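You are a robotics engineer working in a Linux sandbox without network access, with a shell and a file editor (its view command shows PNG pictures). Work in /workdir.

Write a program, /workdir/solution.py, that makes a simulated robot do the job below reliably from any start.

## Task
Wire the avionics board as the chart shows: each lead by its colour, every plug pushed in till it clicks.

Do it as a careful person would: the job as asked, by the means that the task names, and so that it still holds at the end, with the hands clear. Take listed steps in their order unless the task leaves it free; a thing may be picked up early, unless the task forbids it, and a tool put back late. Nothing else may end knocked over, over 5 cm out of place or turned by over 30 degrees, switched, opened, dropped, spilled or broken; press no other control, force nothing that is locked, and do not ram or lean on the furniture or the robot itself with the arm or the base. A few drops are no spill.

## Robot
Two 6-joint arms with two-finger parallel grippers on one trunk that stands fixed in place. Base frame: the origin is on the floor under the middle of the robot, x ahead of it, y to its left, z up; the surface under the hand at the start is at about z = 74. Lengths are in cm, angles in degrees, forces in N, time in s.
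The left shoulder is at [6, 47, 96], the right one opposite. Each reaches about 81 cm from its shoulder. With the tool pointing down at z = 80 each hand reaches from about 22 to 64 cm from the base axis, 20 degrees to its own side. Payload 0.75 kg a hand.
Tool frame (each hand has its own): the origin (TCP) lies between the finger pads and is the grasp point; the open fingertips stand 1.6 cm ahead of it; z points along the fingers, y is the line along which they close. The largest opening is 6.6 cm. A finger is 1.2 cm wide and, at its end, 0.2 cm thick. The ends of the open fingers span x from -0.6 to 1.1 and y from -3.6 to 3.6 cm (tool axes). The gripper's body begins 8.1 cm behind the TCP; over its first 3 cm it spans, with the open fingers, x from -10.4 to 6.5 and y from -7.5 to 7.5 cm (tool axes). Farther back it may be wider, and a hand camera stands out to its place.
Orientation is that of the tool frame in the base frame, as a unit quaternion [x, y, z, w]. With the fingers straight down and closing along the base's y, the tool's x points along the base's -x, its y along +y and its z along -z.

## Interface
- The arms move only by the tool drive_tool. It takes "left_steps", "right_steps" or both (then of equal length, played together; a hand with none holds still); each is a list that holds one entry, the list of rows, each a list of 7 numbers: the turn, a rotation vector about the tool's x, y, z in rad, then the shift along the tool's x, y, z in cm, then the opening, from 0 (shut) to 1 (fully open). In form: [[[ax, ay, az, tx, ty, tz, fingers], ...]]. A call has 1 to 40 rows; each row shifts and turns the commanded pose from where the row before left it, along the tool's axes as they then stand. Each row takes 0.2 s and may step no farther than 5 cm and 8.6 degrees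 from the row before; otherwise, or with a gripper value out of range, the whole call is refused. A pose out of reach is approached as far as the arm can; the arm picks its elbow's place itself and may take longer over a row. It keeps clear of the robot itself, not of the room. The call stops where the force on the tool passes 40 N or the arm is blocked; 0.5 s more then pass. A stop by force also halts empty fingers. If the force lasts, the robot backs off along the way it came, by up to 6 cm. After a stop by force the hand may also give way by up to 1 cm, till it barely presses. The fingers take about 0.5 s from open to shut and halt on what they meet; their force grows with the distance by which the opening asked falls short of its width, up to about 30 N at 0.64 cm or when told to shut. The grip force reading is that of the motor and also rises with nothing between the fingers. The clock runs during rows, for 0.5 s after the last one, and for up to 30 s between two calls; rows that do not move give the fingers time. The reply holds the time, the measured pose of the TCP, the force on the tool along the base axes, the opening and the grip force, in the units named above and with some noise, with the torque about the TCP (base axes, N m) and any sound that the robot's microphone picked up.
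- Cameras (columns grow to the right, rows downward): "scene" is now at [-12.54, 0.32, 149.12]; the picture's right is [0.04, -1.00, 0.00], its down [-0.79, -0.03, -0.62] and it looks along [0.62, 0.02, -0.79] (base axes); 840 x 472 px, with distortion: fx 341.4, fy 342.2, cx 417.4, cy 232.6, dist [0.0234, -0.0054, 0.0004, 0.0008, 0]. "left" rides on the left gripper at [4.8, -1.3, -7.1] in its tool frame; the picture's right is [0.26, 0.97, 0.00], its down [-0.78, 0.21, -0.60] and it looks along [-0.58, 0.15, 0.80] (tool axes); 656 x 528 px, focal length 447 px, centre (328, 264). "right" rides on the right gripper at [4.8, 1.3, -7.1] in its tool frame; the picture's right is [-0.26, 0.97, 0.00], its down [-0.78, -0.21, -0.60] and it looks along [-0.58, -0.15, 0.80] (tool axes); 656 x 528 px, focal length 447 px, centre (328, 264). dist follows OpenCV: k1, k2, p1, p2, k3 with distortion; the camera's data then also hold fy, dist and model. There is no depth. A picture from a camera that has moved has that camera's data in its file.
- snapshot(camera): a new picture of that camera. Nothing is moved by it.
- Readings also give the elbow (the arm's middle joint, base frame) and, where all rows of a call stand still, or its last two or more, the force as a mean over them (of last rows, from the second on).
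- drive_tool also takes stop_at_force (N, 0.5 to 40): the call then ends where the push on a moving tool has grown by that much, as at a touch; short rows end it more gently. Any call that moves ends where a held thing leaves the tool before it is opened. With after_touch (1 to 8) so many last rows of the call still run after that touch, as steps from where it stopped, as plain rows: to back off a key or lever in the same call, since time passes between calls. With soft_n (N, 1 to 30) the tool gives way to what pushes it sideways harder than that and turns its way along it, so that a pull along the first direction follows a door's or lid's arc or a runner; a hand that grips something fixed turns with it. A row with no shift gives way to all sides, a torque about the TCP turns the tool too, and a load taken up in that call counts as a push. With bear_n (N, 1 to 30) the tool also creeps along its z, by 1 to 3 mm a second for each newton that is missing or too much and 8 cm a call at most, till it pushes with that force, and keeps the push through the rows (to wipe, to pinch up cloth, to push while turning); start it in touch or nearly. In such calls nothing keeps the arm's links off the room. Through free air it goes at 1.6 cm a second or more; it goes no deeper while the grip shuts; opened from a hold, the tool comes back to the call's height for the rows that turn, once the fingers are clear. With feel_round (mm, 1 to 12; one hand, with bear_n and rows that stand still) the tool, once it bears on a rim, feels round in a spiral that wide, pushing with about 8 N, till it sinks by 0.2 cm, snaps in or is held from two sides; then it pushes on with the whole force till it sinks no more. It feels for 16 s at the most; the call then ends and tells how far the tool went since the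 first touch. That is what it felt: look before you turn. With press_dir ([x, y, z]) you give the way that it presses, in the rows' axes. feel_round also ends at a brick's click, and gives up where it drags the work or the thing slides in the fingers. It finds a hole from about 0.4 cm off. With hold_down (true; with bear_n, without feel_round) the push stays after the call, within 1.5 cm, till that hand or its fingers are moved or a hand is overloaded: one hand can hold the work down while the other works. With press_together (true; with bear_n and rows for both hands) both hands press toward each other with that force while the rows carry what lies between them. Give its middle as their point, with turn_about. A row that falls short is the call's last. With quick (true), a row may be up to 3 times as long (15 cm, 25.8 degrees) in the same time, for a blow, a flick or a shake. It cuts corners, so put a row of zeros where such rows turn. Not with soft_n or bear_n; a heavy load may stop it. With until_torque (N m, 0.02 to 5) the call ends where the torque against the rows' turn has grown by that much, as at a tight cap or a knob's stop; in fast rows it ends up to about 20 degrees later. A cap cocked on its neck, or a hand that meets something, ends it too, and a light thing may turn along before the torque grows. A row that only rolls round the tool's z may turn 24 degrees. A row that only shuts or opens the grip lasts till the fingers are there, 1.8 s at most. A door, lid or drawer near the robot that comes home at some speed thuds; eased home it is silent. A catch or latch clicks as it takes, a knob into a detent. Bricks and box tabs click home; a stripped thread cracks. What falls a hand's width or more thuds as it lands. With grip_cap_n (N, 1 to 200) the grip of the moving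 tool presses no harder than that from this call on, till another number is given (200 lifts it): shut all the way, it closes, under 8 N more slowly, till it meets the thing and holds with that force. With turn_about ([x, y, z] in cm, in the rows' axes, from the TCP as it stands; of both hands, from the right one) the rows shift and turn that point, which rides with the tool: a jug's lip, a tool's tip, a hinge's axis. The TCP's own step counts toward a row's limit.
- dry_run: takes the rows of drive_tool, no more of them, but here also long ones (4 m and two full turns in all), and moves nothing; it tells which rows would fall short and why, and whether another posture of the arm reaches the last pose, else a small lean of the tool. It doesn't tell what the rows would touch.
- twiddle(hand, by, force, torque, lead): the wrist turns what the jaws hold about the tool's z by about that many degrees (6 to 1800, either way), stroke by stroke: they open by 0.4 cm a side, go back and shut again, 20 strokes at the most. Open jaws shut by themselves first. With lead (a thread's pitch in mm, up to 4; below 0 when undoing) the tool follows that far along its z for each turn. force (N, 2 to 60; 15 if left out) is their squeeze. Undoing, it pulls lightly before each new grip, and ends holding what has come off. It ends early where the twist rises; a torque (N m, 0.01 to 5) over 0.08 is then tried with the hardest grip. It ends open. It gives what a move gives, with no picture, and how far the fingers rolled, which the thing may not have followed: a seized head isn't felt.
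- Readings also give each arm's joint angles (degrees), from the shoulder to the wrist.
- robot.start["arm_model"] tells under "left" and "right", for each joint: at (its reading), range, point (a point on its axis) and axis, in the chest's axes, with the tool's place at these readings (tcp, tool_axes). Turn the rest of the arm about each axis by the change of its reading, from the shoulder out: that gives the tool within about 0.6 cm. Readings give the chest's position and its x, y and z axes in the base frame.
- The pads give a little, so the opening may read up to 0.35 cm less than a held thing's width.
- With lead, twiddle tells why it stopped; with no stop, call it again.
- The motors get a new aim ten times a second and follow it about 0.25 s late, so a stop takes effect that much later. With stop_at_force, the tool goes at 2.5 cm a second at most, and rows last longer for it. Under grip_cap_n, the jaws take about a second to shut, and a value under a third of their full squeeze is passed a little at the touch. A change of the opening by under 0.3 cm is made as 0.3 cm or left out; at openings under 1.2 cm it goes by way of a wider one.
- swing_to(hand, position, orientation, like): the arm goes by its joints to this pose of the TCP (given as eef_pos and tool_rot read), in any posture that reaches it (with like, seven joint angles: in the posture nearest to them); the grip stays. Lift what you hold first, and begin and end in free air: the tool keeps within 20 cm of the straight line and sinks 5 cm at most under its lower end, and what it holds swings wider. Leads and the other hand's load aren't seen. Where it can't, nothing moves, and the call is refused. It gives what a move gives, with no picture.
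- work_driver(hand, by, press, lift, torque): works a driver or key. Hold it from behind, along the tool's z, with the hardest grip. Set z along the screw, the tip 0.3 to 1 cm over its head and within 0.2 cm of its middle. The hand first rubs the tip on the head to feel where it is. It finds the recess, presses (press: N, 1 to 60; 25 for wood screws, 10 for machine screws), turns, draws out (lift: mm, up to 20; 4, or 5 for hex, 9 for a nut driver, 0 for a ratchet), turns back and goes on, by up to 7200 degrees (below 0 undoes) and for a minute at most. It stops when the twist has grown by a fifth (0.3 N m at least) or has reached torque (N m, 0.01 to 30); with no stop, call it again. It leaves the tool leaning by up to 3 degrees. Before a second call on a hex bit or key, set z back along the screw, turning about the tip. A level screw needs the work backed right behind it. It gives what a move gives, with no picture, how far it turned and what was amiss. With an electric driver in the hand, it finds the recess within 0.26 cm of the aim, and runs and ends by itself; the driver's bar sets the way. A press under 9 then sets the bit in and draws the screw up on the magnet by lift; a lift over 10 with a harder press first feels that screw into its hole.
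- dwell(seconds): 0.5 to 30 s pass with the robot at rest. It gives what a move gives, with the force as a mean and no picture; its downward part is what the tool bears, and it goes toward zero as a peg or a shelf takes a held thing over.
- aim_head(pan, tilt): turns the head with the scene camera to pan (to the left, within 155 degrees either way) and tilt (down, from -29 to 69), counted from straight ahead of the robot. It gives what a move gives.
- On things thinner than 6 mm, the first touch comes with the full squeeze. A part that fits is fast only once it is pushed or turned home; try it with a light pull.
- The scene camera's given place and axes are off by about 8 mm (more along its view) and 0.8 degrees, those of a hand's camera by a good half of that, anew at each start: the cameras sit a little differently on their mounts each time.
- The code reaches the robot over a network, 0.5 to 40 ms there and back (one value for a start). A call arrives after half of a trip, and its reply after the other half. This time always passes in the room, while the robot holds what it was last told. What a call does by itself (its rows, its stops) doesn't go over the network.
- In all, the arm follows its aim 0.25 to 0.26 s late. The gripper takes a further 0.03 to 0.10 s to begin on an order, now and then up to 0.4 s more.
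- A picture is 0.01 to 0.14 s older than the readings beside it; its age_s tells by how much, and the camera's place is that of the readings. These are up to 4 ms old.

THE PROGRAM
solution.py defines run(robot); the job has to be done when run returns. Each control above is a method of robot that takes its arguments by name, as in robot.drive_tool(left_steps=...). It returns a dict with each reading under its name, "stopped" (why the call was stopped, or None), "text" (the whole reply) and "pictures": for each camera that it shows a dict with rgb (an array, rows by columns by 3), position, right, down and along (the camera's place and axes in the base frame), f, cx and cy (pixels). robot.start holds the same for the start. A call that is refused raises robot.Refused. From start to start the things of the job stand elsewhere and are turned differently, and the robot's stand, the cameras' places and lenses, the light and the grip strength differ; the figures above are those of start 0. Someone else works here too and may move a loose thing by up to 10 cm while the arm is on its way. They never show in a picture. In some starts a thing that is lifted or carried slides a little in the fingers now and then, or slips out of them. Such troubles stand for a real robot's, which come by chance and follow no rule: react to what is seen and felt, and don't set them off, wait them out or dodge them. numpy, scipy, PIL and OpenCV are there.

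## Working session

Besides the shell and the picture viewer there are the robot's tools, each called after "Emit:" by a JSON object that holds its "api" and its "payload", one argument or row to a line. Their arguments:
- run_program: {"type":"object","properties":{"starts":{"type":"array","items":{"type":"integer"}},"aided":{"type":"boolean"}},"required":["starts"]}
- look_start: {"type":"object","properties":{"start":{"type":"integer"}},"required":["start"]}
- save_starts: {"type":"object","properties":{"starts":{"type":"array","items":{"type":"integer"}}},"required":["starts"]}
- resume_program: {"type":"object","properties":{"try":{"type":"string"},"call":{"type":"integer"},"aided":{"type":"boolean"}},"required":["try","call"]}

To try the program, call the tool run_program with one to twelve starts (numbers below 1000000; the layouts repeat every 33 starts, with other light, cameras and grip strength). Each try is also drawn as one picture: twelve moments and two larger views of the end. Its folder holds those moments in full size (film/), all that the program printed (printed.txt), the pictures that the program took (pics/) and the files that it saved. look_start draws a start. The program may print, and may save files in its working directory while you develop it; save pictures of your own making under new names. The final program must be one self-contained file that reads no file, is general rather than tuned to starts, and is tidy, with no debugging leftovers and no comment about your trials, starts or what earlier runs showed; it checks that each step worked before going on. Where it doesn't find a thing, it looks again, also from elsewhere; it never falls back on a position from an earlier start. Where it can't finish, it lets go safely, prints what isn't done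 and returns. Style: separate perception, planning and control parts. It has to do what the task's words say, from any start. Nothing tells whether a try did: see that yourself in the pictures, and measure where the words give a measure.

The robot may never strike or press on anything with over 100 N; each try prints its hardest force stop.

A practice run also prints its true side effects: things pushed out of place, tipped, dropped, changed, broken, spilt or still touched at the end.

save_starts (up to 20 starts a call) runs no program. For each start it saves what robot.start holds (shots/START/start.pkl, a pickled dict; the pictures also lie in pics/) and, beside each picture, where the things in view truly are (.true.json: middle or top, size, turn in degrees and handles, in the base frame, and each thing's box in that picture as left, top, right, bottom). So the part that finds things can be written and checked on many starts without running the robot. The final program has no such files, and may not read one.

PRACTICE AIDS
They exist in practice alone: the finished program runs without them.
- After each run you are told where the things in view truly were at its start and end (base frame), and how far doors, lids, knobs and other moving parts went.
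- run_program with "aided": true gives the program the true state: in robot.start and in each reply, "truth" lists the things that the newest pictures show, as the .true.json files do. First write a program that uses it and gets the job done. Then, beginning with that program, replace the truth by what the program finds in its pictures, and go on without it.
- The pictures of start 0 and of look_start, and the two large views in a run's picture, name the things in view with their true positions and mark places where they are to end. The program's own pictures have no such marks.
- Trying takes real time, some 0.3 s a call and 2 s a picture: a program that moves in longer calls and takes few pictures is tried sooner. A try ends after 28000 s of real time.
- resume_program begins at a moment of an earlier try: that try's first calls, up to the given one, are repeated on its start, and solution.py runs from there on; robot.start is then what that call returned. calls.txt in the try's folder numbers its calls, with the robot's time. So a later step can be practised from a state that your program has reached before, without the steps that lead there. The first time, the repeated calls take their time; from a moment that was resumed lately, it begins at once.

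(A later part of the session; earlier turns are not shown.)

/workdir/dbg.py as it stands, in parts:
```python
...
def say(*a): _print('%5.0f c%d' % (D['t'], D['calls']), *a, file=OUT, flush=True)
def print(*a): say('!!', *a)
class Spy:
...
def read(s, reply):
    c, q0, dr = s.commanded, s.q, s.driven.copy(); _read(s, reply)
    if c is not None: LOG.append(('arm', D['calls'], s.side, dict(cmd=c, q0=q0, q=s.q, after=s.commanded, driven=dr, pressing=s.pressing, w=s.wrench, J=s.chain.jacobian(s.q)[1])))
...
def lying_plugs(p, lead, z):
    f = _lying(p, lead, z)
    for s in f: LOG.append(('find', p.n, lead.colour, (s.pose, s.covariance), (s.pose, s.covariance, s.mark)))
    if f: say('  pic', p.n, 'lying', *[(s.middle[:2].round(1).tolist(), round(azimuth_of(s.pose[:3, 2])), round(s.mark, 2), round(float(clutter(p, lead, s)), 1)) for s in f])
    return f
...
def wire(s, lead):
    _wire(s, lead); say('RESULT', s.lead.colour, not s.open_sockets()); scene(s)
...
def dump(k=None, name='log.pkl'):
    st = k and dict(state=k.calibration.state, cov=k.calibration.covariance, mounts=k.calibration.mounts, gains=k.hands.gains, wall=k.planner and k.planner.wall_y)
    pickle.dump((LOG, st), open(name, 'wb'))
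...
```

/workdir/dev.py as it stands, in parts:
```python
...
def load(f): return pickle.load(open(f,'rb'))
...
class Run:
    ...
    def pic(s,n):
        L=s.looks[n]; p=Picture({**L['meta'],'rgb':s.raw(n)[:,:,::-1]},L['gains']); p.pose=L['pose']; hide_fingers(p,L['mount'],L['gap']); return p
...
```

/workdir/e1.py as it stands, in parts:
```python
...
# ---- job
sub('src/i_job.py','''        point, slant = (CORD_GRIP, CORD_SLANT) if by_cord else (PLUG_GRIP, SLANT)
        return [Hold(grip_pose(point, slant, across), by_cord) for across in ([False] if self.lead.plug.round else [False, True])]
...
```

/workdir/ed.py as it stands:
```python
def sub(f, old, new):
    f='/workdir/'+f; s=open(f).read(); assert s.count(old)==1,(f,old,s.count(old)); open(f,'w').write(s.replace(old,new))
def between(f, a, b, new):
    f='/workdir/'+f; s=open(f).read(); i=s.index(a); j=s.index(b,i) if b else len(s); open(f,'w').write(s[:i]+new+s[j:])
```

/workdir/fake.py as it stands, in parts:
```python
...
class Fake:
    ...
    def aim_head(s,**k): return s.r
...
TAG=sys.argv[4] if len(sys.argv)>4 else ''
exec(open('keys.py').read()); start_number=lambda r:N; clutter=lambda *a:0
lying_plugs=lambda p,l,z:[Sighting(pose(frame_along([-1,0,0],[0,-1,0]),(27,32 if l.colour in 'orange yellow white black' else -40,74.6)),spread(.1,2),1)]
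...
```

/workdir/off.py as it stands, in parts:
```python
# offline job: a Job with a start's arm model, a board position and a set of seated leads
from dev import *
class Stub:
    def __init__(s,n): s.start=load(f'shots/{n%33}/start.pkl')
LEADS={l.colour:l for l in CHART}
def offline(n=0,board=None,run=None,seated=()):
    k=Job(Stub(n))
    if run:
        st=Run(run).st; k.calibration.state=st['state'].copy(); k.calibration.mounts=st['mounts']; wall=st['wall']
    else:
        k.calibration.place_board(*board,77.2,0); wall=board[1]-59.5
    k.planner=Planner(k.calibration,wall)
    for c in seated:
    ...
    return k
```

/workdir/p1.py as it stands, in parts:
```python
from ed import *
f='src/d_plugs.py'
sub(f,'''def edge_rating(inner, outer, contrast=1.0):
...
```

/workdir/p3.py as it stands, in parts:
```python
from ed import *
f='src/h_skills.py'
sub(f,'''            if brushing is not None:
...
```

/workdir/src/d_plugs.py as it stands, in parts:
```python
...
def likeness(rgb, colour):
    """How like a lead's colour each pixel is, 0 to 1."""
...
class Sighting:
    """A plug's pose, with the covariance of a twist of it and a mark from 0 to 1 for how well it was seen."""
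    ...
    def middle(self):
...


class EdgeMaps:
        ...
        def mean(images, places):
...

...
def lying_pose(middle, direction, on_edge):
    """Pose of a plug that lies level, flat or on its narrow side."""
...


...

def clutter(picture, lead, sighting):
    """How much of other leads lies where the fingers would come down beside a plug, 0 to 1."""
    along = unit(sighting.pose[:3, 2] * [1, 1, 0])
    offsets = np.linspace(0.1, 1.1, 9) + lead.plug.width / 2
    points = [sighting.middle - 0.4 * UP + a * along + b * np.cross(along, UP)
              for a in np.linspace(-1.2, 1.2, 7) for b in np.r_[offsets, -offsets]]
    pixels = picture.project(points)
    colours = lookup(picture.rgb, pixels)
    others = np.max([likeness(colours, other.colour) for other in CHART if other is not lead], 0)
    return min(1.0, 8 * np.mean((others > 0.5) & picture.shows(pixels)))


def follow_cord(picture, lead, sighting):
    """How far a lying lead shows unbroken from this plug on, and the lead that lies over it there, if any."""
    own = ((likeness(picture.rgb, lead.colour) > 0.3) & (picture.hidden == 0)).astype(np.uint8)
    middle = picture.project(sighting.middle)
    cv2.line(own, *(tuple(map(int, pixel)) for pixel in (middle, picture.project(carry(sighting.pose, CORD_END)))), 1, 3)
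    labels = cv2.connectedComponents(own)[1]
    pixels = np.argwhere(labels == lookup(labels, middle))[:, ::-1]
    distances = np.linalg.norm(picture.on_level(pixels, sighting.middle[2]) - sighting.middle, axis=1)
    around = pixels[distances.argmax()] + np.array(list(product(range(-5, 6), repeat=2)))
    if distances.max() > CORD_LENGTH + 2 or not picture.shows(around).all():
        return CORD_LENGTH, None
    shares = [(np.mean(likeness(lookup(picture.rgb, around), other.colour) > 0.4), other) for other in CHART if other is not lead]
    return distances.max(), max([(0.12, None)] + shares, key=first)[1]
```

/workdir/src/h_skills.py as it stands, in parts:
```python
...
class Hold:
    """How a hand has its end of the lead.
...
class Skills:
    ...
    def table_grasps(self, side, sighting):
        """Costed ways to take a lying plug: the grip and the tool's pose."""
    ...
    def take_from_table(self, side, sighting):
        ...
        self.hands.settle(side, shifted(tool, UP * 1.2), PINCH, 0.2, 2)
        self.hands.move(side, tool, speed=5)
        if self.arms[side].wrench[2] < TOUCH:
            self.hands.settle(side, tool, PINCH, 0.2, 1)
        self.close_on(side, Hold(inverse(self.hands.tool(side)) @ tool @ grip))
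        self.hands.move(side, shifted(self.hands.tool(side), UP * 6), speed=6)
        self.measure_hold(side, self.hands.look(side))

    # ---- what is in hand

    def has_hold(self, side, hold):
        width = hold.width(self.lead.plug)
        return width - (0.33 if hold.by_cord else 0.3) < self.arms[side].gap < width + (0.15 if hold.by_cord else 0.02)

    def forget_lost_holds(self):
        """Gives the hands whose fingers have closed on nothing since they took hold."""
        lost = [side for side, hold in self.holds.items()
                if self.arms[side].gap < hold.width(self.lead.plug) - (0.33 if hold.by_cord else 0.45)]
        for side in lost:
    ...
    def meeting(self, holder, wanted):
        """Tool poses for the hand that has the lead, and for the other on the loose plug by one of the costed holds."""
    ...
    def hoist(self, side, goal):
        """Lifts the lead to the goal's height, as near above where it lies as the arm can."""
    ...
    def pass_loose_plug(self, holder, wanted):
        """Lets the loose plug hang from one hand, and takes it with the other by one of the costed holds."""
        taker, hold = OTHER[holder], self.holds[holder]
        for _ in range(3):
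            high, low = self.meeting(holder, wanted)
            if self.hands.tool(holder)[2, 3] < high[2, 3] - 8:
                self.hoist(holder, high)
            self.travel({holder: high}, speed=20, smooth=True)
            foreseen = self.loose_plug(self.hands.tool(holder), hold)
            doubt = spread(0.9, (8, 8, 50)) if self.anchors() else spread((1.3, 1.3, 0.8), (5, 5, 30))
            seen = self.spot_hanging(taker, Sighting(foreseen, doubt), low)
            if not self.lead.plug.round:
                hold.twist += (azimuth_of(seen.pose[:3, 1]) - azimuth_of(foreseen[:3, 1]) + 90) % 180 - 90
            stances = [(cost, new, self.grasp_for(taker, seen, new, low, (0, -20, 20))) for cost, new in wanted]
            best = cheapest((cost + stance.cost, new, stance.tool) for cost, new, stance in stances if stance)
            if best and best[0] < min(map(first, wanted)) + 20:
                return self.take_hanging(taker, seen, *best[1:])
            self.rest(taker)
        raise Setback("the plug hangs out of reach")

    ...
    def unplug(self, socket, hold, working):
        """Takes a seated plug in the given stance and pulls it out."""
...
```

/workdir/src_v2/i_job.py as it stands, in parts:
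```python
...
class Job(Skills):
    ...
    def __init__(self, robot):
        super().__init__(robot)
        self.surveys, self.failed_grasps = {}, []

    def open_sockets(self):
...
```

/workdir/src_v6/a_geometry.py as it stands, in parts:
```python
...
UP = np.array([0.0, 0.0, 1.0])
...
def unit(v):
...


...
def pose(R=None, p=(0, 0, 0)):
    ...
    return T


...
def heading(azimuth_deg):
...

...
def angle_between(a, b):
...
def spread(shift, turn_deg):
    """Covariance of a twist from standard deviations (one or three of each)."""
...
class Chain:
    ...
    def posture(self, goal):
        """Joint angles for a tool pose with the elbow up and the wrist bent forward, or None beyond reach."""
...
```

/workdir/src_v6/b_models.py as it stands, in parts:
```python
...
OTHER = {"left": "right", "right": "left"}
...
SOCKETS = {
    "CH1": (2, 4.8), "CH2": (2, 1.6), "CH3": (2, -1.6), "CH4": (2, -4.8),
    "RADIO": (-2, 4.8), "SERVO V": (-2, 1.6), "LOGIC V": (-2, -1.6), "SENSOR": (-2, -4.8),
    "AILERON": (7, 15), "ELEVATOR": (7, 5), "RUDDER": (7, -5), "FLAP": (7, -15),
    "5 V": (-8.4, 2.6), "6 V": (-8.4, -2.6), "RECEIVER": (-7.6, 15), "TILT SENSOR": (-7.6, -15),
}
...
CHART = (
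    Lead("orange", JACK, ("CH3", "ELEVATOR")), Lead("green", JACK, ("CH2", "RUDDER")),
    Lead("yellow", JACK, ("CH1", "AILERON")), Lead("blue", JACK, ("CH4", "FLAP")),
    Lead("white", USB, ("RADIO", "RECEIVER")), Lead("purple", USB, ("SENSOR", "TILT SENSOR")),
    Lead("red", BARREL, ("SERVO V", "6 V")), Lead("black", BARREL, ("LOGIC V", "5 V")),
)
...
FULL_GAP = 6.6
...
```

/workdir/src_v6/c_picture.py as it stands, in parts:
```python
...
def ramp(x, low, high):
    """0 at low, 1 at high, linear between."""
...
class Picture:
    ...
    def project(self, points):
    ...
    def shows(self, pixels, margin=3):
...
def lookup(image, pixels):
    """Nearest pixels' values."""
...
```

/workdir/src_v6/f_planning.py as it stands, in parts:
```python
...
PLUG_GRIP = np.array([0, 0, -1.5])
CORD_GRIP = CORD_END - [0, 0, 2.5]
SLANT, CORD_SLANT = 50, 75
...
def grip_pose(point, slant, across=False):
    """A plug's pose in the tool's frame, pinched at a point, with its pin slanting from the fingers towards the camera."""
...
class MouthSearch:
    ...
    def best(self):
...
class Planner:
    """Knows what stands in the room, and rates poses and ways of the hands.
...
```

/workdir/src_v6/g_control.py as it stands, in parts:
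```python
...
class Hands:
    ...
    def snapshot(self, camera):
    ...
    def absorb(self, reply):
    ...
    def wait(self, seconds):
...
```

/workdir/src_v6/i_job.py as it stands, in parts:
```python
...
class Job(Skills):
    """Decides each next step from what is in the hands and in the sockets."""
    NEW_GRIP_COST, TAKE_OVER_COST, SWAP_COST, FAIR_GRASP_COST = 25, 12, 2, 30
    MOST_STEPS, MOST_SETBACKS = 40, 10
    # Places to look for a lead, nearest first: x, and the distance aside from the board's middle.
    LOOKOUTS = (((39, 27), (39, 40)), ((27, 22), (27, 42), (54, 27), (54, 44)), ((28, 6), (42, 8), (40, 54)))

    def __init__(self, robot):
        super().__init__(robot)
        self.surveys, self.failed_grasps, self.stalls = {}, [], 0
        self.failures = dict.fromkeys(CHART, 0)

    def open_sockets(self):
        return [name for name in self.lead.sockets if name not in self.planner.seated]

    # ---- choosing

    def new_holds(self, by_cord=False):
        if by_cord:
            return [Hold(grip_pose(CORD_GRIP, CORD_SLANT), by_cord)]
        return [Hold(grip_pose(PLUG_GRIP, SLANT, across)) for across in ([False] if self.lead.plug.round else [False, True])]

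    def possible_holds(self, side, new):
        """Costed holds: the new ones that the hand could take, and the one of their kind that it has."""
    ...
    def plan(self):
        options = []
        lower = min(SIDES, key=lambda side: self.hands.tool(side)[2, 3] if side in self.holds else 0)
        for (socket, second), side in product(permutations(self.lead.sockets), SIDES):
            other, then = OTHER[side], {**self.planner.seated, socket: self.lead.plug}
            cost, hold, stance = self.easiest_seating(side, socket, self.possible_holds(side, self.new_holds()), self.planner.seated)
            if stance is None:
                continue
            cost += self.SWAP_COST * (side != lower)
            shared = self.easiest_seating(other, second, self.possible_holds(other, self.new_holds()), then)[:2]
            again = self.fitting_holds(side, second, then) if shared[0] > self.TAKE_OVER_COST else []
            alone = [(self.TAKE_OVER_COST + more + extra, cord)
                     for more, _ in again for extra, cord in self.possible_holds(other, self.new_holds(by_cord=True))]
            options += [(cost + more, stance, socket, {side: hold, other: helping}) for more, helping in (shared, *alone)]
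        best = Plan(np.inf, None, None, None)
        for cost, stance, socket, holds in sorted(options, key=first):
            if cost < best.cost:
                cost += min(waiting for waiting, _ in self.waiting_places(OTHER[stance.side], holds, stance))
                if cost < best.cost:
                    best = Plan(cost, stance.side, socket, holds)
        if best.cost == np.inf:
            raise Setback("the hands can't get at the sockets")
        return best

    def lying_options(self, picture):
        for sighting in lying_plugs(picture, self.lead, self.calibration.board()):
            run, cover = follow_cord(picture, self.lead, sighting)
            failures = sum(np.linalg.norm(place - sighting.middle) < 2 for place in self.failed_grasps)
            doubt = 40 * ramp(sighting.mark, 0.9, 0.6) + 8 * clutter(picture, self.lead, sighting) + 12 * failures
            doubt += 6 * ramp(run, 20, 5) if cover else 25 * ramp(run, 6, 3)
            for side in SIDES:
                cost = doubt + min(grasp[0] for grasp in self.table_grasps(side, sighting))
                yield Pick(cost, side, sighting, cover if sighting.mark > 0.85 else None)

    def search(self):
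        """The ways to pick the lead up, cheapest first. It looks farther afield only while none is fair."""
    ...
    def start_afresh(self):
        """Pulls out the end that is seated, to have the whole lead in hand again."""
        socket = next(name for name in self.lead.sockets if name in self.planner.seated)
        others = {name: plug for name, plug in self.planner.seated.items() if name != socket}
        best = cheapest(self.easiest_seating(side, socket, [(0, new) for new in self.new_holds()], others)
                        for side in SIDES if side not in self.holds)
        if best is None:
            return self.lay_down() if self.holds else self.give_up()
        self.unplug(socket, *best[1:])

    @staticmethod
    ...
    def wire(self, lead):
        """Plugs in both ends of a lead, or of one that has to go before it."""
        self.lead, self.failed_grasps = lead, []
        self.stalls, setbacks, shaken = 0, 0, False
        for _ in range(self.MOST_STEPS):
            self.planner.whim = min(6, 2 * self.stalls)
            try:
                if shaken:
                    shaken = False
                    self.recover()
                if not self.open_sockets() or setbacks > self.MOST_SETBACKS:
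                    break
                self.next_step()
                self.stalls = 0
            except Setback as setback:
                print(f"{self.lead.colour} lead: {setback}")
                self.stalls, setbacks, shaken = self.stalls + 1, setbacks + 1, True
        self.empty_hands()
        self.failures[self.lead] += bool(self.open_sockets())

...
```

```bash
cd /workdir && cat exp.py | head -40; grep -ln "resume\|base64" *.py; sed -n 205,224p runs/019_start26/calls.txt | cut -c1-150; cat build.sh; ls runs | grep -v "^01[3-9]"
```

```text
def run(robot):
    n = start_number(robot); k = Job(Spy(robot)); t0 = time.time()
    def push_home(self, side, socket, tool):
        plug, hold, H, arm = self.lead.plug, self.holds[side], self.hands, self.arms[side]
        azimuth = azimuth_of((tool @ hold.grip)[:3, 1]) - 90
        def above(height): return upright(self.calibration.socket(socket) + (plug.pin_length + height) * UP, azimuth) @ inverse(hold.grip)
        def tipv(): return carry(H.tool(side) @ hold.grip, plug.tip) - self.calibration.socket(socket)
        def tell(what):
            p = H.look(side); t = true_plug(p, self.lead, self.calibration.socket(socket))
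            say('   *', what, 'pic', p.n, 'tip', tipv(), 'turn', np.degrees(twist_between(above(0), H.tool(side))[3:]).round(1), 'F', arm.wrench[:3], 'true', t and (t['centre'], t['tilt']), 'CLICK' * (H.clicks > clicks))
            return H.clicks > clicks
        def builtin(count, **kw):
            arm.pressing = True
            H.drive({side: [[0.0] * 7] * count}, press_dir=[float(v) for v in H.tool(side)[:3, :3].T @ -UP], **kw)
            return tell(str(kw))
        def own(*forces):
            for f in forces:
                H.press(side, above(min(tipv()[2], -0.1)), tip, f)
                if tell('own %d' % f): return True
        H.move(side, above(0.9), speed=10)
        picture = H.look(side)
        if not self.measure_hold(side, picture): raise Setback("the plug is not to be seen in the fingers")
        self.calibration.observe(side, arm.q, picture, [socket], 1)
        tip, clicks = carry(hold.grip, plug.tip), H.clicks
        H.settle(side, above(0.25), tip, 0.13)
        H.move(side, above(-0.15)); tell('start')
        variant = n % 4
        ok = (variant == 1 and own(5) or variant == 2 and (own(5) or builtin(10, bear_n=15, soft_n=1) or builtin(10, bear_n=22, soft_n=1)) or variant == 3 and own(4, 9, 15, 21, 27, 33)
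              or builtin(3, bear_n=15, feel_round=3 if variant == 0 else 1) or builtin(3, bear_n=22, feel_round=2) or builtin(3, bear_n=28, feel_round=3))
        if arm.pressing:
            builtin(6, bear_n=1, soft_n=1); arm.commanded = arm.q; arm.pressing = False
        if not ok: raise KeyError('no click')
        self.planner.seated[socket] = plug
    Skills.push_home = push_home
    try:
        k.get_ready(); say('board', k.calibration.state[:4], 'wall', k.planner.wall_y)
        for lead in (CHART[(n // 4 + n + 1) % 4],):
            say('RESULT', lead.colour, k.wire(lead)); scene(k)
    except Exception: say(traceback.format_exc()[-300:])
    finally: dump(k); say('real', time.time() - t0)
205 300.5 s drive_tool
206 301.7 s drive_tool
207 303.0 s drive_tool
208 305.4 s drive_tool
209 305.4 s snapshot
210 307.5 s drive_tool
211 307.5 s snapshot
212 310.8 s drive_tool
213 310.8 s snapshot
214 326.7 s drive_tool
215 326.7 s snapshot
216 327.9 s drive_tool
217 327.9 s snapshot
218 328.9 s drive_tool
219 329.9 s drive_tool
220 330.9 s drive_tool
221 332.4 s drive_tool
222 332.4 s snapshot
223 341.6 s drive_tool
224 345.4 s drive_tool
#!/bin/bash
# build.sh [extra files]: concatenates the sources into solution.py
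cd /workdir; cat src/[0a-y]_*.py "$@" > solution.py; python -m py_compile solution.py
002_start1
004_start0
005_start20
006_start17
007_start17
008_start17
009_start17
010_start17
010_start20
011_start17
012_start0
012_start11
012_start25
012_start5
```

```bash
cd /workdir && cat > mkres.py <<'E'
# mkres.py RUN_startN CALL seated_colours : writes res_head.py with resumed(robot) -> Job in the state of that call
from dev import *
import base64,zlib
name,call=sys.argv[1],int(sys.argv[2]); R=Run(name); n=int(name.split('start')[1])
d=load(f'shots/{n}/start.pkl') if os.path.exists(f'shots/{n}/start.pkl') else None
d={k:v for k,v in d.items() if k not in('truth',)}
d['pictures']={c:{**p,'rgb':p['rgb'][:8,:8].copy()} for c,p in d['pictures'].items() if c!='scene'}
cmd={}
for e in R.log:
    if e[0]=='arm' and e[1]<=call: cmd[e[2]]=e[3]['after']
last=[e[3] for e in R.log if e[0]=='call' and e[1]<=call][-1]
data=dict(start=d,st=R.st,cmd=cmd,last=last,seated=sys.argv[3].split(',') if len(sys.argv)>3 else [])
open('res_head.py','w').write('''
import base64, zlib
DATA = pickle.loads(zlib.decompress(base64.b64decode(%r)))
LEADS = {l.colour: l for l in CHART}
def resumed(robot):
    spy = Spy(robot); spy.start = DATA['start']; k = Job(spy); st = DATA['st']
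    k.calibration.state, k.calibration.covariance, k.calibration.mounts, k.hands.gains = st['state'], st['cov'], st['mounts'], st['gains']
    k.planner = Planner(k.calibration, st['wall'])
    for side, arm in k.arms.items():
        arm.commanded = None; arm.read(DATA['last']); arm.commanded = DATA['cmd'][side]
        arm.opening = 0.0 if arm.gap < 1.8 else min(1.0, arm.gap / FULL_GAP)
    for c in DATA['seated']:
        for name in ([c] if c in SOCKETS else LEADS[c].sockets):
            k.planner.seated[name] = next(l.plug for l in CHART if name in l.sockets)
    return k
''' % base64.b64encode(zlib.compress(pickle.dumps(data))).decode())
E
python mkres.py 019_start26 213 orange,green,yellow && ls -la res_head.py && cat > r1.py <<'E'
def run(robot):
    k = resumed(robot); H = k.hands
    def watch(what, n, pause=2.0):
        for i in range(n):
            p = H.snapshot('scene')
            say(what, 'pic', D['n'], [(t['name'], t['centre']) for t in D['truth'] or [] if t['name'].startswith('blue')])
            if i < n - 1: H.wait(pause)
    try:
        k.lead = LEADS['red']; picks = k.search()
        say([(round(p.cost, 1), p.side, p.sighting.middle) for p in picks])
        _close = k.close_on
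        def close_on(side, hold):
            watch('down', 3); _close(side, hold); watch('closed', 4)
        k.close_on = close_on
        H.absorb(k.robot.aim_head(pan=-45, tilt=55))
        k.take_from_table(picks[0].side, picks[0].sighting)
        watch('lifted', 5)
        k.hoist('right', pose(None, [37, -18, 112.4]))
        watch('hoisted', 8)
    except Exception: say(traceback.format_exc())
    finally: dump(k)
E
./build.sh dbg.py res_head.py r1.py
```

```text
-rw-r--r-- 1 agent agent 23221 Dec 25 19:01 res_head.py
```

Emit:
{"api": "resume_program", "payload": {
  "try": "019_start26",
  "call": 213,
  "aided": true
}}

```text
start 26: the program ran to its end; ended at 380 s after 55 calls; force stops 0; side effects: av red lead a is still touched; picture: runs/020_start26/film.png
truly, at the start (base frame, cm): yellow lead middle [45.2, 23.1, 74.3]; yellow plug middle [31.3, 22.1, 74.6], turned -88.0 degrees; yellow plug middle [59.2, 23.0, 74.6], turned -88.0 degrees; green lead middle [50.1, -40.3, 74.3]; green plug middle [36.5, -37.2, 74.6], turned -100.0 degrees; green plug middle [63.9, -42.0, 74.6], turned -95.0 degrees; orange lead middle [52.7, 31.4, 74.3]; orange plug middle [38.8, 30.0, 74.6], turned -87.0 degrees; orange plug middle [66.7, 31.6, 74.6], turned -87.0 degrees; blue lead middle [37.7, -49.0, 74.3]; blue plug middle [24.1, -52.1, 74.6], turned -75.0 degrees; blue plug middle [51.0, -44.8, 74.6], turned -74.0 degrees; white lead middle [39.6, 14.5, 74.3]; white plug middle [25.9, 12.9, 74.5], turned -86.0 degrees; white plug middle [53.3, 15.0, 74.5], turned -86.0 degrees; red lead middle [52.7, -51.0, 74.3]
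truly, at the end (base frame, cm): yellow lead middle [51.1, -0.4, 82.9]; yellow plug middle [50.3, 6.0, 78.3], turned -100.0 degrees; yellow plug middle [45.3, -4.2, 78.3], turned 108.0 degrees; green lead middle [51.5, -10.1, 82.0]; green plug middle [50.3, -14.0, 78.3], turned -80.0 degrees; green plug middle [45.3, -7.4, 78.3], turned -45.0 degrees; orange lead middle [51.4, -8.9, 82.0]; orange plug middle [50.3, -4.0, 78.3], turned -111.0 degrees; orange plug middle [45.3, -10.6, 78.2], turned 103.0 degrees; blue lead middle [41.6, -57.0, 74.4]; blue plug middle [32.4, -67.3, 74.6], turned 86.0 degrees; blue plug middle [53.3, -49.6, 74.6], turned -59.0 degrees; white lead middle [39.6, 14.5, 74.3]; white plug middle [25.9, 12.9, 74.5], turned -86.0 degrees; white plug middle [53.3, 15.0, 74.5], turned -86.0 degrees; red lead middle [59.8, -51.9, 105.7]
```

```bash
cd /workdir; cut -c1-170 runs/020_start26/dbg.txt
```

```text
  319 c6   pic 3 lying ([40.1, -47.0], 171, 0.96, 0.9)
  322 c8   pic 4 lying ([40.1, -47.1], 171, 0.95, 1.0) ([66.3, -52.0], -16, 0.72, 0.1)
  322 c8 [(np.float64(7.5), 'right', array([ 40.06, -47.03,  74.42])), (np.float64(8.2), 'right', array([ 40.14, -47.11,  74.48])), (np.float64(50.2), 'right', array([ 66
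  326 c9 TAKE_FROM_TABLE red right
  328 c11   pic 5 mark 0.93 at [ 39.93 -47.07  74.37] moved [-0.13 -0.04 -0.05] tilt 91  err [ 0.58  0.64 -0.22] 90
  329 c13   pic 6 mark 0.95 at [ 39.94 -47.07  74.4 ] moved [ 0.01 -0.    0.03] tilt 88  err [ 0.59  0.64 -0.2 ] 90
  331 c16 down pic 7 [('blue lead', [37.7, -49.0, 74.3]), ('blue plug', [24.1, -52.1, 74.6]), ('blue plug', [51.0, -44.8, 74.6])]
  334 c18 down pic 8 [('blue lead', [37.7, -49.0, 74.3]), ('blue plug', [24.1, -52.1, 74.6]), ('blue plug', [51.0, -44.7, 74.6])]
  336 c20 down pic 9 [('blue lead', [37.7, -49.0, 74.3]), ('blue plug', [24.1, -52.1, 74.6]), ('blue plug', [51.0, -44.7, 74.6])]
  337 c21   closed right 1.06 grip [-0.16  0.    1.36] slant 50 az 171 
  337 c22 closed pic 10 [('blue lead', [37.9, -48.8, 74.3]), ('blue plug', [24.4, -52.0, 74.6]), ('blue plug', [51.1, -44.9, 74.6])]
  340 c24 closed pic 11 [('blue lead', [37.9, -48.8, 74.3]), ('blue plug', [24.4, -52.0, 74.6]), ('blue plug', [51.1, -44.9, 74.6])]
  342 c26 closed pic 12 [('blue lead', [37.9, -48.8, 74.3]), ('blue plug', [24.4, -52.0, 74.6]), ('blue plug', [51.1, -44.9, 74.6])]
  345 c28 closed pic 13 [('blue lead', [37.9, -48.8, 74.3]), ('blue plug', [24.4, -52.0, 74.6]), ('blue plug', [51.1, -44.9, 74.6])]
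  346 c30   pic 14 mark 0.96 at [ 40.04 -47.36  80.41] moved [ 0.11 -0.    0.04] tilt 89 
  346 c30   hold right True [-0.22  0.02  1.25] slant 49 gap 1.06
  346 c31 lifted pic 15 [('blue lead', [36.5, -43.3, 74.4]), ('blue plug', [22.9, -46.4, 74.7]), ('blue plug', [50.4, -41.4, 74.7])]
  349 c33 lifted pic 16 [('blue lead', [37.5, -49.1, 74.5]), ('blue plug', [24.1, -53.0, 74.7]), ('blue plug', [51.3, -47.8, 74.6])]
  352 c35 lifted pic 17 [('blue lead', [38.3, -51.3, 74.5]), ('blue plug', [26.0, -57.4, 74.7]), ('blue plug', [51.7, -48.0, 74.7])]
  354 c37 lifted pic 18 [('blue lead', [39.7, -53.8, 74.6]), ('blue plug', [29.1, -62.4, 74.6]), ('blue plug', [52.7, -49.7, 74.7])]
  357 c39 lifted pic 19 [('blue lead', [40.1, -54.5, 74.4]), ('blue plug', [29.5, -63.2, 74.6]), ('blue plug', [53.0, -49.6, 74.6])]
  362 c41 hoisted pic 20 [('blue lead', [41.0, -56.2, 74.4]), ('blue plug', [31.1, -66.0, 74.6]), ('blue plug', [51.9, -47.4, 74.6])]
  364 c43 hoisted pic 21 [('blue lead', [41.6, -57.0, 74.4]), ('blue plug', [32.4, -67.3, 74.6]), ('blue plug', [53.3, -49.6, 74.6])]
  367 c45 hoisted pic 22 [('blue lead', [41.6, -57.0, 74.4]), ('blue plug', [32.4, -67.3, 74.6]), ('blue plug', [53.3, -49.6, 74.6])]
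  370 c47 hoisted pic 23 [('blue lead', [41.6, -57.0, 74.4]), ('blue plug', [32.4, -67.3, 74.6]), ('blue plug', [53.3, -49.6, 74.6])]
  372 c49 hoisted pic 24 [('blue lead', [41.6, -57.0, 74.4]), ('blue plug', [32.4, -67.3, 74.6]), ('blue plug', [53.3, -49.6, 74.6])]
  374 c51 hoisted pic 25 [('blue lead', [41.6, -57.0, 74.4]), ('blue plug', [32.4, -67.3, 74.6]), ('blue plug', [53.3, -49.6, 74.6])]
  377 c53 hoisted pic 26 [('blue lead', [41.6, -57.0, 74.4]), ('blue plug', [32.4, -67.3, 74.6]), ('blue plug', [53.3, -49.6, 74.6])]
  380 c55 hoisted pic 27 [('blue lead', [41.6, -57.0, 74.4]), ('blue plug', [32.4, -67.3, 74.6]), ('blue plug', [53.3, -49.6, 74.6])]
```

```bash
cd /workdir && cat > t66.py <<'E'
from dev import *
LEADS={l.colour:l for l in CHART}
def clut(picture, lead, sighting,lo):
    along = unit(sighting.pose[:3, 2] * [1, 1, 0])
    offsets = np.linspace(lo, 1.1, 9) + lead.plug.width / 2
    points = [sighting.middle - 0.4 * UP + a * along + b * np.cross(along, UP) for a in np.linspace(-0.8, 0.8, 7) for b in np.r_[offsets, -offsets]]
    pixels = picture.project(points); colours = lookup(picture.rgb, pixels)
    return {o.colour:round(float(8*np.mean((likeness(colours,o.colour)>0.5)&picture.shows(pixels))),2) for o in CHART if o is not lead}
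seen=set(); N=0
for d in sorted(glob.glob('runs/01[6-9]_start*'))[::-1]:
    if not os.path.exists(d+'/log.pkl'): continue
    R=Run(d[5:]); st=int(d.split('start')[1]); cache={}
    for e in R.log:
        if e[0]=='find' and len(e)==5 and e[1] in R.looks and e[1]<130:
            s=Sighting(*e[4]); key=(st,e[2],tuple(np.rint(s.middle[:2]/4)))
            if s.mark<0.8: continue
            if e[1] not in cache: cache[e[1]]=R.pic(e[1])
            N+=1
            c={k:v for k,v in clut(cache[e[1]],LEADS[e[2]],s,0.35).items() if v>0}
            if c: print(d[5:],e[1],e[2],s.middle[:2].round(),round(s.mark,2),c,flush=True)
print(N)
E
time python t66.py
```

```text
019_start7 100 red [ 62. -49.] 0.98 {'white': 0.19}
019_start5 14 orange [44. 42.] 0.99 {'white': 0.32}
019_start5 29 orange [43. 42.] 1.0 {'white': 0.51}
019_start5 41 yellow [30. 28.] 0.99 {'white': 0.06}
019_start32 13 orange [57. 35.] 0.92 {'white': 0.06}
019_start32 70 purple [ 55. -34.] 0.96 {'black': 0.19}
019_start31 14 orange [54. 31.] 1.0 {'white': 0.57}
019_start31 14 orange [26. 33.] 0.89 {'white': 0.7}
019_start31 15 orange [26. 33.] 0.98 {'white': 0.19}
019_start31 15 orange [54. 31.] 0.96 {'white': 0.06}
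019_start31 29 yellow [25. 21.] 0.98 {'white': 0.06}
019_start31 29 yellow [52. 22.] 0.96 {'white': 1.52}
019_start31 30 yellow [52. 23.] 0.98 {'white': 1.52}
019_start31 55 yellow [52. 22.] 0.98 {'white': 1.59}
019_start31 56 yellow [52. 23.] 0.98 {'white': 1.46}
019_start31 128 red [ 26. -48.] 0.93 {'white': 0.51, 'black': 0.38}
019_start31 129 red [ 52. -56.] 0.97 {'white': 0.06, 'black': 0.25}
019_start31 129 red [ 26. -48.] 0.95 {'white': 0.06, 'black': 0.13}
019_start30 14 orange [53. 38.] 1.0 {'white': 0.13}
019_start30 14 orange [26. 37.] 0.95 {'white': 0.44}
019_start30 107 red [ 51. -42.] 0.98 {'white': 0.63}
019_start30 107 red [ 24. -48.] 0.89 {'white': 0.44}
019_start30 108 red [ 51. -42.] 0.96 {'white': 0.06}
019_start3 42 blue [ 51. -37.] 1.0 {'purple': 1.52}
019_start3 43 blue [ 51. -37.] 0.96 {'purple': 1.33}
019_start3 100 red [ 38. -44.] 0.92 {'white': 0.13}
019_start28 13 orange [59. 31.] 1.0 {'white': 0.19}
019_start28 103 red [ 55. -51.] 0.92 {'white': 0.32, 'black': 0.06}
019_start28 103 red [ 28. -50.] 0.87 {'white': 0.44, 'black': 0.25}
019_start26 13 orange [38. 31.] 0.99 {'white': 0.19}
019_start26 28 yellow [31. 23.] 0.97 {'white': 0.13}
019_start26 41 red [ 40. -47.] 0.94 {'blue': 1.46, 'white': 0.06, 'black': 0.19}
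019_start26 42 red [ 40. -47.] 0.96 {'blue': 1.59, 'black': 0.13}
019_start22 13 orange [43. 31.] 1.0 {'white': 0.19}
019_start22 42 blue [ 61. -39.] 0.99 {'purple': 1.02}
019_start22 106 red [ 38. -47.] 0.97 {'white': 0.51}
019_start16 15 orange [36. 42.] 1.0 {'white': 0.25}
019_start16 97 red [ 57. -43.] 0.92 {'white': 0.44}
019_start16 98 red [ 57. -43.] 1.0 {'white': 0.32}
019_start16 98 red [ 30. -50.] 0.97 {'white': 0.38}
019_start13 14 orange [54. 37.] 1.0 {'white': 0.19}
019_start13 14 orange [27. 37.] 0.9 {'white': 0.25}
019_start13 97 red [ 56. -46.] 0.9 {'white': 0.38, 'black': 0.38}
019_start13 98 red [ 56. -46.] 0.98 {'black': 0.13}
019_start13 98 red [ 29. -50.] 0.95 {'black': 0.19}
019_start12 14 orange [38. 34.] 0.99 {'white': 0.32}
019_start12 70 purple [ 58. -46.] 0.98 {'white': 0.32, 'red': 0.19, 'black': 0.13}
019_start12 71 purple [ 58. -46.] 0.97 {'white': 0.38, 'red': 0.57}
019_start12 94 black [26. 20.] 0.97 {'white': 0.06}
018_start8 29 orange [58. 32.] 0.92 {'white': 0.13}
018_start4 14 orange [49. 38.] 0.96 {'white': 0.38}
018_start4 14 orange [22. 38.] 0.93 {'white': 0.38}
018_start4 15 orange [22. 38.] 0.93 {'white': 0.06}
018_start4 29 yellow [33. 24.] 0.99 {'white': 1.14, 'black': 1.52}
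018_start4 30 yellow [33. 25.] 0.98 {'white': 0.63, 'black': 1.59}
018_start4 63 yellow [33. 24.] 0.98 {'white': 1.14}
018_start4 64 yellow [33. 25.] 0.97 {'white': 1.02}
018_start4 91 purple [ 19. -34.] 0.88 {'black': 0.95}
018_start29 14 black [37. 39.] 0.92 {'white': 0.06}
018_start29 28 orange [56. 42.] 0.92 {'white': 0.19}
018_start29 117 red [ 60. -42.] 0.96 {'white': 0.06}
018_start28 13 orange [59. 31.] 1.0 {'white': 0.25}
018_start28 103 red [ 55. -51.] 0.91 {'white': 0.51}
018_start28 103 red [ 28. -50.] 0.85 {'white': 0.38}
018_start27 14 orange [57. 39.] 1.0 {'white': 0.06}
018_start27 15 orange [30. 35.] 0.98 {'white': 0.32, 'black': 0.19}
018_start27 29 yellow [33. 21.] 0.96 {'white': 1.71}
018_start27 30 yellow [33. 21.] 0.98 {'white': 1.65}
018_start27 96 red [ 57. -44.] 0.88 {'white': 0.32}
018_start27 81 black [24. 31.] 0.97 {'white': 0.06}
018_start24 15 orange [39. 39.] 0.99 {'white': 0.13}
018_start24 110 red [ 56. -48.] 0.9 {'white': 0.38}
018_start24 110 red [ 28. -49.] 0.86 {'white': 0.51, 'black': 0.44}
018_start24 111 red [ 55. -48.] 0.99 {'white': 0.19, 'black': 0.13}
018_start24 111 red [ 28. -49.] 0.93 {'white': 0.19, 'black': 0.44}
018_start23 14 orange [36. 33.] 1.0 {'white': 0.13}
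018_start11 14 orange [40. 20.] 0.93 {'white': 0.06}
018_start11 14 yellow [56. 25.] 1.0 {'white': 0.06}
018_start11 73 purple [ 38. -26.] 1.0 {'white': 3.11, 'black': 0.32}
018_start11 103 red [ 38. -51.] 0.97 {'white': 0.44}
018_start0 13 orange [42. 36.] 0.97 {'white': 0.13}
018_start0 28 yellow [56. 26.] 0.95 {'white': 1.78}
018_start0 29 yellow [56. 26.] 0.96 {'white': 1.84}
018_start0 54 yellow [56. 26.] 1.0 {'white': 1.84, 'black': 0.06}
018_start0 55 yellow [56. 27.] 0.97 {'white': 1.78}
018_start0 126 red [ 67. -38.] 0.99 {'white': 0.38}
018_start0 126 red [ 41. -47.] 0.97 {'white': 0.44, 'black': 0.13}
017_start9 14 orange [24. 39.] 0.99 {'white': 0.83}
017_start9 14 orange [51. 41.] 0.95 {'white': 0.38}
017_start9 15 orange [24. 39.] 0.97 {'white': 0.44}
017_start9 16 purple [ 31. -37.] 0.88 {'blue': 0.38}
017_start9 16 red [ 52. -41.] 1.0 {'white': 0.51}
017_start9 16 red [ 26. -52.] 0.93 {'white': 0.7}
017_start9 17 red [ 52. -41.] 0.95 {'white': 0.25}
017_start9 17 red [ 26. -52.] 0.92 {'white': 0.06}
017_start8 66 red [ 56. -46.] 0.92 {'white': 0.57}
017_start6 14 orange [54. 40.] 0.97 {'white': 0.06}
017_start6 14 orange [27. 37.] 0.89 {'white': 0.38}
017_start6 14 yellow [46. 25.] 0.94 {'white': 1.33}
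017_start6 15 yellow [46. 25.] 1.0 {'white': 1.21}
017_start6 14 white [32. 25.] 0.99 {'yellow': 0.95}
017_start6 15 white [32. 25.] 0.85 {'yellow': 0.76}
017_start6 82 red [ 21. -41.] 0.94 {'white': 0.38}
017_start4 14 orange [49. 38.] 0.95 {'white': 0.38}
017_start4 14 orange [22. 38.] 0.91 {'white': 0.38}
017_start4 14 yellow [33. 24.] 0.97 {'white': 1.14, 'black': 1.52}
017_start4 15 yellow [33. 25.] 0.98 {'white': 0.95, 'black': 1.52}
017_start4 14 white [47. 23.] 0.89 {'black': 1.08}
017_start4 15 white [47. 23.] 0.9 {'black': 0.38}
017_start24 116 red [ 56. -48.] 0.92 {'white': 0.32}
017_start24 116 red [ 28. -49.] 0.87 {'white': 0.44, 'black': 0.13}
017_start24 117 red [ 55. -48.] 1.0 {'white': 0.32, 'black': 0.13}
017_start24 117 red [ 28. -49.] 0.94 {'white': 0.13, 'black': 0.25}
017_start24 114 purple [30. 28.] 0.89 {'white': 0.44}
017_start22 13 orange [43. 31.] 0.99 {'white': 0.13}
017_start22 16 blue [ 61. -39.] 0.99 {'purple': 1.08}
017_start22 99 red [ 38. -47.] 0.96 {'white': 0.51}
017_start21 15 orange [42. 40.] 0.99 {'white': 0.06}
017_start21 14 yellow [62. 21.] 0.92 {'white': 1.08}
017_start21 15 yellow [62. 21.] 0.95 {'white': 1.02}
017_start14 16 blue [ 55. -46.] 0.98 {'white': 0.19, 'red': 0.7, 'black': 0.44}
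017_start14 17 blue [ 56. -46.] 0.97 {'white': 0.19, 'red': 0.7, 'black': 0.32}
017_start14 14 white [37. 18.] 0.99 {'yellow': 1.52, 'black': 0.19}
017_start14 15 white [37. 18.] 1.0 {'yellow': 1.59}
017_start14 16 purple [ 53. -40.] 0.98 {'green': 1.52}
017_start14 17 purple [ 53. -40.] 0.95 {'green': 1.27}
017_start14 106 red [ 38. -54.] 1.0 {'white': 0.06, 'black': 0.13}
017_start11 14 orange [40. 20.] 0.94 {'white': 0.06}
017_start11 14 yellow [56. 24.] 1.0 {'white': 0.06}
017_start11 15 yellow [56. 25.] 1.0 {'white': 0.25}
017_start11 41 yellow [51. 34.] 0.94 {'black': 0.38}
017_start11 42 yellow [50. 34.] 0.96 {'white': 0.44, 'black': 0.51}
017_start11 46 yellow [50. 34.] 0.95 {'black': 0.57}
017_start11 47 yellow [50. 34.] 0.94 {'black': 0.57}
017_start11 48 purple [ 39. -26.] 0.98 {'white': 4.0, 'black': 0.06}
017_start11 49 red [ 38. -51.] 0.98 {'white': 0.44}
017_start1 14 orange [37. 40.] 0.99 {'white': 0.25}
017_start1 15 green [ 55. -30.] 0.95 {'purple': 1.02, 'black': 0.06}
017_start1 16 green [ 55. -30.] 0.89 {'purple': 0.95, 'black': 0.06}
017_start1 15 red [ 58. -46.] 0.97 {'white': 0.57}
017_start1 13 black [35. 19.] 0.96 {'white': 1.97}
017_start1 14 black [35. 19.] 0.85 {'white': 2.22}
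017_start0 13 orange [42. 36.] 0.96 {'white': 0.38}
017_start0 13 yellow [56. 26.] 0.96 {'white': 1.9}
017_start0 14 yellow [56. 26.] 0.99 {'white': 1.84, 'black': 0.06}
017_start0 78 white [41. 24.] 0.97 {'black': 0.7}
017_start0 127 red [ 41. -47.] 0.96 {'white': 0.63, 'black': 0.38}
017_start0 127 red [ 66. -38.] 0.95 {'white': 0.32}
016_start9 14 orange [51. 41.] 0.95 {'white': 0.44}
016_start9 14 orange [24. 39.] 0.94 {'white': 0.7}
016_start9 15 orange [24. 39.] 0.98 {'white': 0.38}
016_start9 15 orange [51. 41.] 0.98 {'white': 0.19}
016_start8 14 orange [58. 32.] 0.9 {'white': 0.19}
016_start6 14 orange [54. 40.] 0.94 {'white': 0.06}
016_start6 14 orange [27. 37.] 0.87 {'white': 0.51}
016_start6 14 yellow [46. 25.] 0.99 {'white': 1.4}
016_start6 15 yellow [46. 25.] 0.98 {'white': 1.27}
016_start6 14 white [32. 25.] 0.96 {'yellow': 0.83}
016_start6 15 white [32. 25.] 1.0 {'yellow': 0.89}
016_start6 125 red [ 21. -41.] 0.93 {'white': 0.44}
016_start4 14 orange [49. 38.] 0.97 {'white': 0.32}
016_start4 14 orange [22. 38.] 0.94 {'white': 0.25}
016_start4 14 yellow [33. 24.] 0.98 {'white': 1.08, 'black': 1.71}
016_start4 15 yellow [33. 25.] 0.98 {'white': 1.14, 'black': 1.52}
016_start4 14 white [47. 23.] 0.88 {'black': 1.02}
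016_start4 15 white [47. 23.] 0.89 {'black': 0.83}
016_start4 122 purple [ 19. -34.] 0.92 {'black': 1.21}
016_start23 15 purple [ 60. -40.] 0.89 {'blue': 1.21}
016_start23 16 purple [ 60. -40.] 0.92 {'blue': 1.78}
016_start23 15 red [ 56. -51.] 0.91 {'white': 0.38}
016_start23 118 black [56. 38.] 0.9 {'white': 0.06}
016_start2 14 orange [20. 36.] 0.92 {'black': 0.13}
016_start2 15 orange [20. 36.] 0.9 {'black': 0.06}
016_start2 16 green [ 48. -32.] 0.91 {'purple': 1.4, 'black': 1.27}
016_start2 17 green [ 48. -32.] 0.84 {'purple': 1.52, 'black': 0.57}
016_start2 14 yellow [47. 25.] 1.0 {'white': 1.97, 'black': 0.32}
016_start2 15 yellow [47. 25.] 1.0 {'white': 1.78, 'black': 0.19}
016_start2 14 white [31. 21.] 0.99 {'yellow': 1.59}
016_start2 15 white [31. 21.] 0.99 {'yellow': 1.71}
016_start2 16 purple [ 35. -26.] 0.98 {'white': 1.08, 'black': 2.1}
016_start2 16 red [ 53. -43.] 0.93 {'white': 0.44, 'black': 0.32}
016_start2 16 red [ 26. -50.] 0.9 {'white': 0.44, 'black': 0.44}
016_start2 17 red [ 26. -50.] 0.94 {'black': 0.44}
016_start2 17 red [ 53. -44.] 0.93 {'blue': 0.13, 'black': 0.63}
016_start18 13 orange [61. 23.] 0.92 {'white': 0.13}
016_start18 15 green [ 34. -39.] 1.0 {'blue': 1.14}
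016_start18 15 red [ 55. -58.] 0.92 {'white': 0.44}
016_start18 13 black [51. 23.] 0.95 {'orange': 0.57, 'white': 0.32}
016_start18 14 black [51. 24.] 0.99 {'orange': 0.57, 'white': 0.32}
016_start17 14 orange [28. 38.] 0.93 {'white': 1.33}
016_start17 14 orange [54. 42.] 0.9 {'white': 0.13}
016_start17 15 orange [27. 39.] 0.95 {'white': 0.44}
016_start17 14 white [52. 22.] 1.0 {'black': 1.08}
016_start17 108 red [ 54. -41.] 0.98 {'white': 0.51}
016_start17 108 red [ 27. -46.] 0.84 {'white': 0.51}
016_start11 14 orange [40. 20.] 0.97 {'white': 0.13}
016_start11 14 yellow [56. 24.] 0.99 {'white': 0.06}
016_start11 15 yellow [56. 25.] 1.0 {'white': 0.25}
016_start11 64 white [47. 17.] 1.0 {'black': 0.13}
016_start11 65 white [47. 17.] 0.98 {'black': 0.32}
016_start10 13 orange [41. 31.] 1.0 {'white': 0.25}
016_start10 16 red [ 61. -48.] 0.98 {'white': 0.51}
016_start10 16 red [ 34. -52.] 0.97 {'white': 0.44, 'black': 0.38}
016_start10 14 black [41. 20.] 0.88 {'white': 0.06}
016_start1 14 orange [37. 40.] 1.0 {'white': 0.25}
016_start1 15 green [ 55. -30.] 0.92 {'purple': 1.02, 'black': 0.13}
016_start1 16 green [ 55. -30.] 0.91 {'purple': 0.83, 'black': 0.06}
016_start0 13 orange [42. 36.] 0.99 {'white': 0.25}
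016_start0 13 yellow [56. 26.] 0.98 {'white': 2.03}
016_start0 14 yellow [56. 26.] 0.97 {'white': 1.9}
016_start0 13 white [41. 24.] 0.88 {'yellow': 0.32}
1036
real	0m31.828s
user	0m29.263s
sys	0m0.770s
```

```bash
cd /workdir && cat > t67.py <<'E'
from off import *
k=offline(26,run='019_start26',seated='orange green yellow'.split()); k.lead=LEADS['red']
for mid,az in (((66.3,-52,74.4),-16),((40.1,-47.1,74.4),171)):
    s=Sighting(lying_pose(np.array(mid),heading(az),False),spread(.1,2),1)
    for c,g,t in k.table_grasps('right',s):
        q=k.arms['right'].chain.posture(t); print(round(c,1),round(angle_between(g[:3,2],UP)),None if q is None else np.degrees(q).round())
E
python t67.py; grep -h -A6 "TAKE_FROM_TABLE" runs/01[6-9]_start*/dbg.txt | grep "closed" | grep -v "slant 5[01]\|slant 49" | cut -c1-110
```

```text
inf 50 [  -1.   47.   88.  -60.   11. -109.]
26.4 70 [  -3.   53.   68.   -7.   40. -163.]
inf 90 [  -5.   73.   23.   -0.   84. -169.]
inf 110 None
0.4 50 [-3. 48. 86.  4. 86.  4.]
16.0 70 [ -2.  35. 105.   3.  60.   5.]
14.0 90 [ -0.  25. 122.   0.  33.   9.]
inf 110 [  2.  20. 138. -52.   5.  62.]
 1130 c780   closed left 1.06 grip [ 0.01 -0.01  1.39] slant 90 az -13 
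  520 c331   closed right 1.6 grip [0.15 0.01 1.2 ] slant 90 az 111 
  136 c95   closed right 1.05 grip [-0.1  -0.01  1.11] slant 90 az -113 
  141 c90   closed right 1.05 grip [ 0.07 -0.01  1.13] slant 90 az 167 
  753 c480   closed left 1.06 grip [ 0.   -0.    1.43] slant 90 az -22 
  557 c366   closed right 1.61 grip [-0.27  0.    1.22] slant 70 az -23 
  402 c268   closed left 1.6 grip [0.03 0.   1.27] slant 90 az 72 
  404 c262 !! white lead: the left fingers closed to 0.18 cm
  535 c324 !! purple lead: the right fingers closed to 1.96 cm
  388 c254 !! white lead: the left fingers closed to 2.02 cm
  144 c101   closed right 1.05 grip [ 0.08 -0.01  1.16] slant 90 az 158 
  532 c347   closed right 1.58 grip [-0.22 -0.01  1.38] slant 70 az -18 
  432 c302   closed left 1.6 grip [ 0.01 -0.01  1.37] slant 90 az 155 
  226 c158   closed left 1.05 grip [-0.06  0.    1.38] slant 90 az 55 
  416 c283   closed left 1.6 grip [-0.09  0.    1.34] slant 90 az 164 
  586 c420   closed left 1.6 grip [ 0.16 -0.01  1.38] slant 90 az -11 
  438 c281   closed left 1.59 grip [ 0.05 -0.    1.43] slant 90 az -35 
  434 c296   closed left 1.6 grip [ 0.07 -0.01  1.35] slant 90 az 55 
```

```bash
cd /workdir && cp -r src src_v7 && cat > e3.py <<'E'
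from ed import *
between('src/d_plugs.py','def clutter(','def follow_cord(','''def neighbours(picture, lead, sighting):
    """How surely each other lead lies where the fingers would come down beside a plug, 0 to 1."""
    along = unit(sighting.pose[:3, 2] * [1, 1, 0])
    offsets = np.linspace(0.35, 1.1, 9) + lead.plug.width / 2
    points = [sighting.middle - 0.4 * UP + a * along + b * np.cross(along, UP)
              for a in np.linspace(-0.8, 0.8, 7) for b in np.r_[offsets, -offsets]]
    pixels = picture.project(points)
    colours, shown = lookup(picture.rgb, pixels), picture.shows(pixels)
    return {other: ramp(np.mean((likeness(colours, other.colour) > 0.5) & shown), 0.07, 0.13) for other in CHART if other is not lead}


''')
sub('src/i_job.py','''    def lying_options(self, picture):
''','''    def lying_options(self, picture):
        """Costed picks. A finger that comes down on another cord spins it, and a lead with round plugs then rolls away."""
''')
sub('src/i_job.py','''            doubt = 40 * ramp(sighting.mark, 0.9, 0.6) + 8 * clutter(picture, self.lead, sighting) + 12 * failures
''','''            doubt = 40 * ramp(sighting.mark, 0.9, 0.6) + 12 * failures
            doubt += max(sure * (45 if other.plug.round else 8) for other, sure in neighbours(picture, self.lead, sighting).items())
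''')
NEW='''    def new_holds(self, by_cord=False):
        if by_cord:
            return [Hold(grip_pose(CORD_GRIP, CORD_SLANT), by_cord)]
        return [Hold(grip_pose(PLUG_GRIP, SLANT, across)) for across in ([False] if self.lead.plug.round else [False, True])]

'''
sub('src/i_job.py',NEW,'')
sub('src/h_skills.py','''    # ---- what is in hand

''','''    # ---- what is in hand

'''+NEW)
sub('src/h_skills.py','''        """Lets the loose plug hang from one hand, and takes it with the other by one of the costed holds."""
        taker, hold = OTHER[holder], self.holds[holder]
        for _ in range(3):
            high, low = self.meeting(holder, wanted)
''','''        """Lets the loose plug hang from one hand, and takes it with the other by one of the costed holds.

        A cord turns in the fingers, so the first meeting under such a hold is laid out for the plug facing any way.
        """
        taker, hold = OTHER[holder], self.holds[holder]
        for sought in ([(0, new) for new in self.new_holds()] if hold.by_cord else wanted, wanted, wanted):
            high, low = self.meeting(holder, sought)
''')
sub('src/i_job.py','''            alone = [(self.TAKE_OVER_COST + more + extra, cord)
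''','''            gamble = self.GAMBLE_COST * (1 + 4 * self.restarts) * (len(again) < len(self.new_holds()))
            alone = [(self.TAKE_OVER_COST + gamble + more + extra, cord)
''')
sub('src/i_job.py','''    """Decides each next step from what is in the hands and in the sockets."""
    NEW_GRIP_COST, TAKE_OVER_COST, SWAP_COST, FAIR_GRASP_COST = 25, 12, 2, 30
''','''    """Decides each next step from what is in the hands and in the sockets.

    Where one hand has to do both ends, the other keeps the second by its cord for that hand to take over.
    That is a gamble if the plug must then hang one particular way round.
    """
    NEW_GRIP_COST, TAKE_OVER_COST, GAMBLE_COST, SWAP_COST, FAIR_GRASP_COST = 25, 12, 8, 2, 30
''')
sub('src/i_job.py','self.surveys, self.failed_grasps, self.stalls = {}, [], 0','self.surveys, self.failed_grasps = {}, []\n        self.stalls = self.restarts = 0')
sub('src/i_job.py','''        self.unplug(socket, *best[1:])
''','''        self.restarts += 1
        self.unplug(socket, *best[1:])
''')
sub('src/i_job.py','self.stalls, setbacks, shaken = 0, 0, False','self.stalls, self.restarts, setbacks, shaken = 0, 0, 0, False')
sub('dbg.py',"round(float(clutter(p, lead, s)), 1))","round(float(max(neighbours(p, lead, s).values())), 1))")
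sub('fake.py',"clutter=lambda *a:0","neighbours=lambda *a:{CHART[0]:0}")
E
python e3.py && cat > r1.py <<'E'
def run(robot):
    k = resumed(robot); H = k.hands
    def watch(what):
        H.snapshot('scene'); say(what, 'pic', D['n'], [t['centre'] for t in D['truth'] or [] if t['name'].startswith('blue')])
    try:
        H.absorb(k.robot.aim_head(pan=-35, tilt=55))
        _step = k.next_step
        def step(): _step(); watch('step')
        k.next_step = step
        for c in ('blue', 'blue', 'purple'): k.wire(LEADS[c])
    except Exception: say(traceback.format_exc())
    finally: dump(k)
E
./build.sh dbg.py res_head.py r1.py; (python fake.py full.py 26 orange,green,yellow,red,blue,white,purple,black r > /dev/null 2>&1 &)
```

```text
(no output)
```

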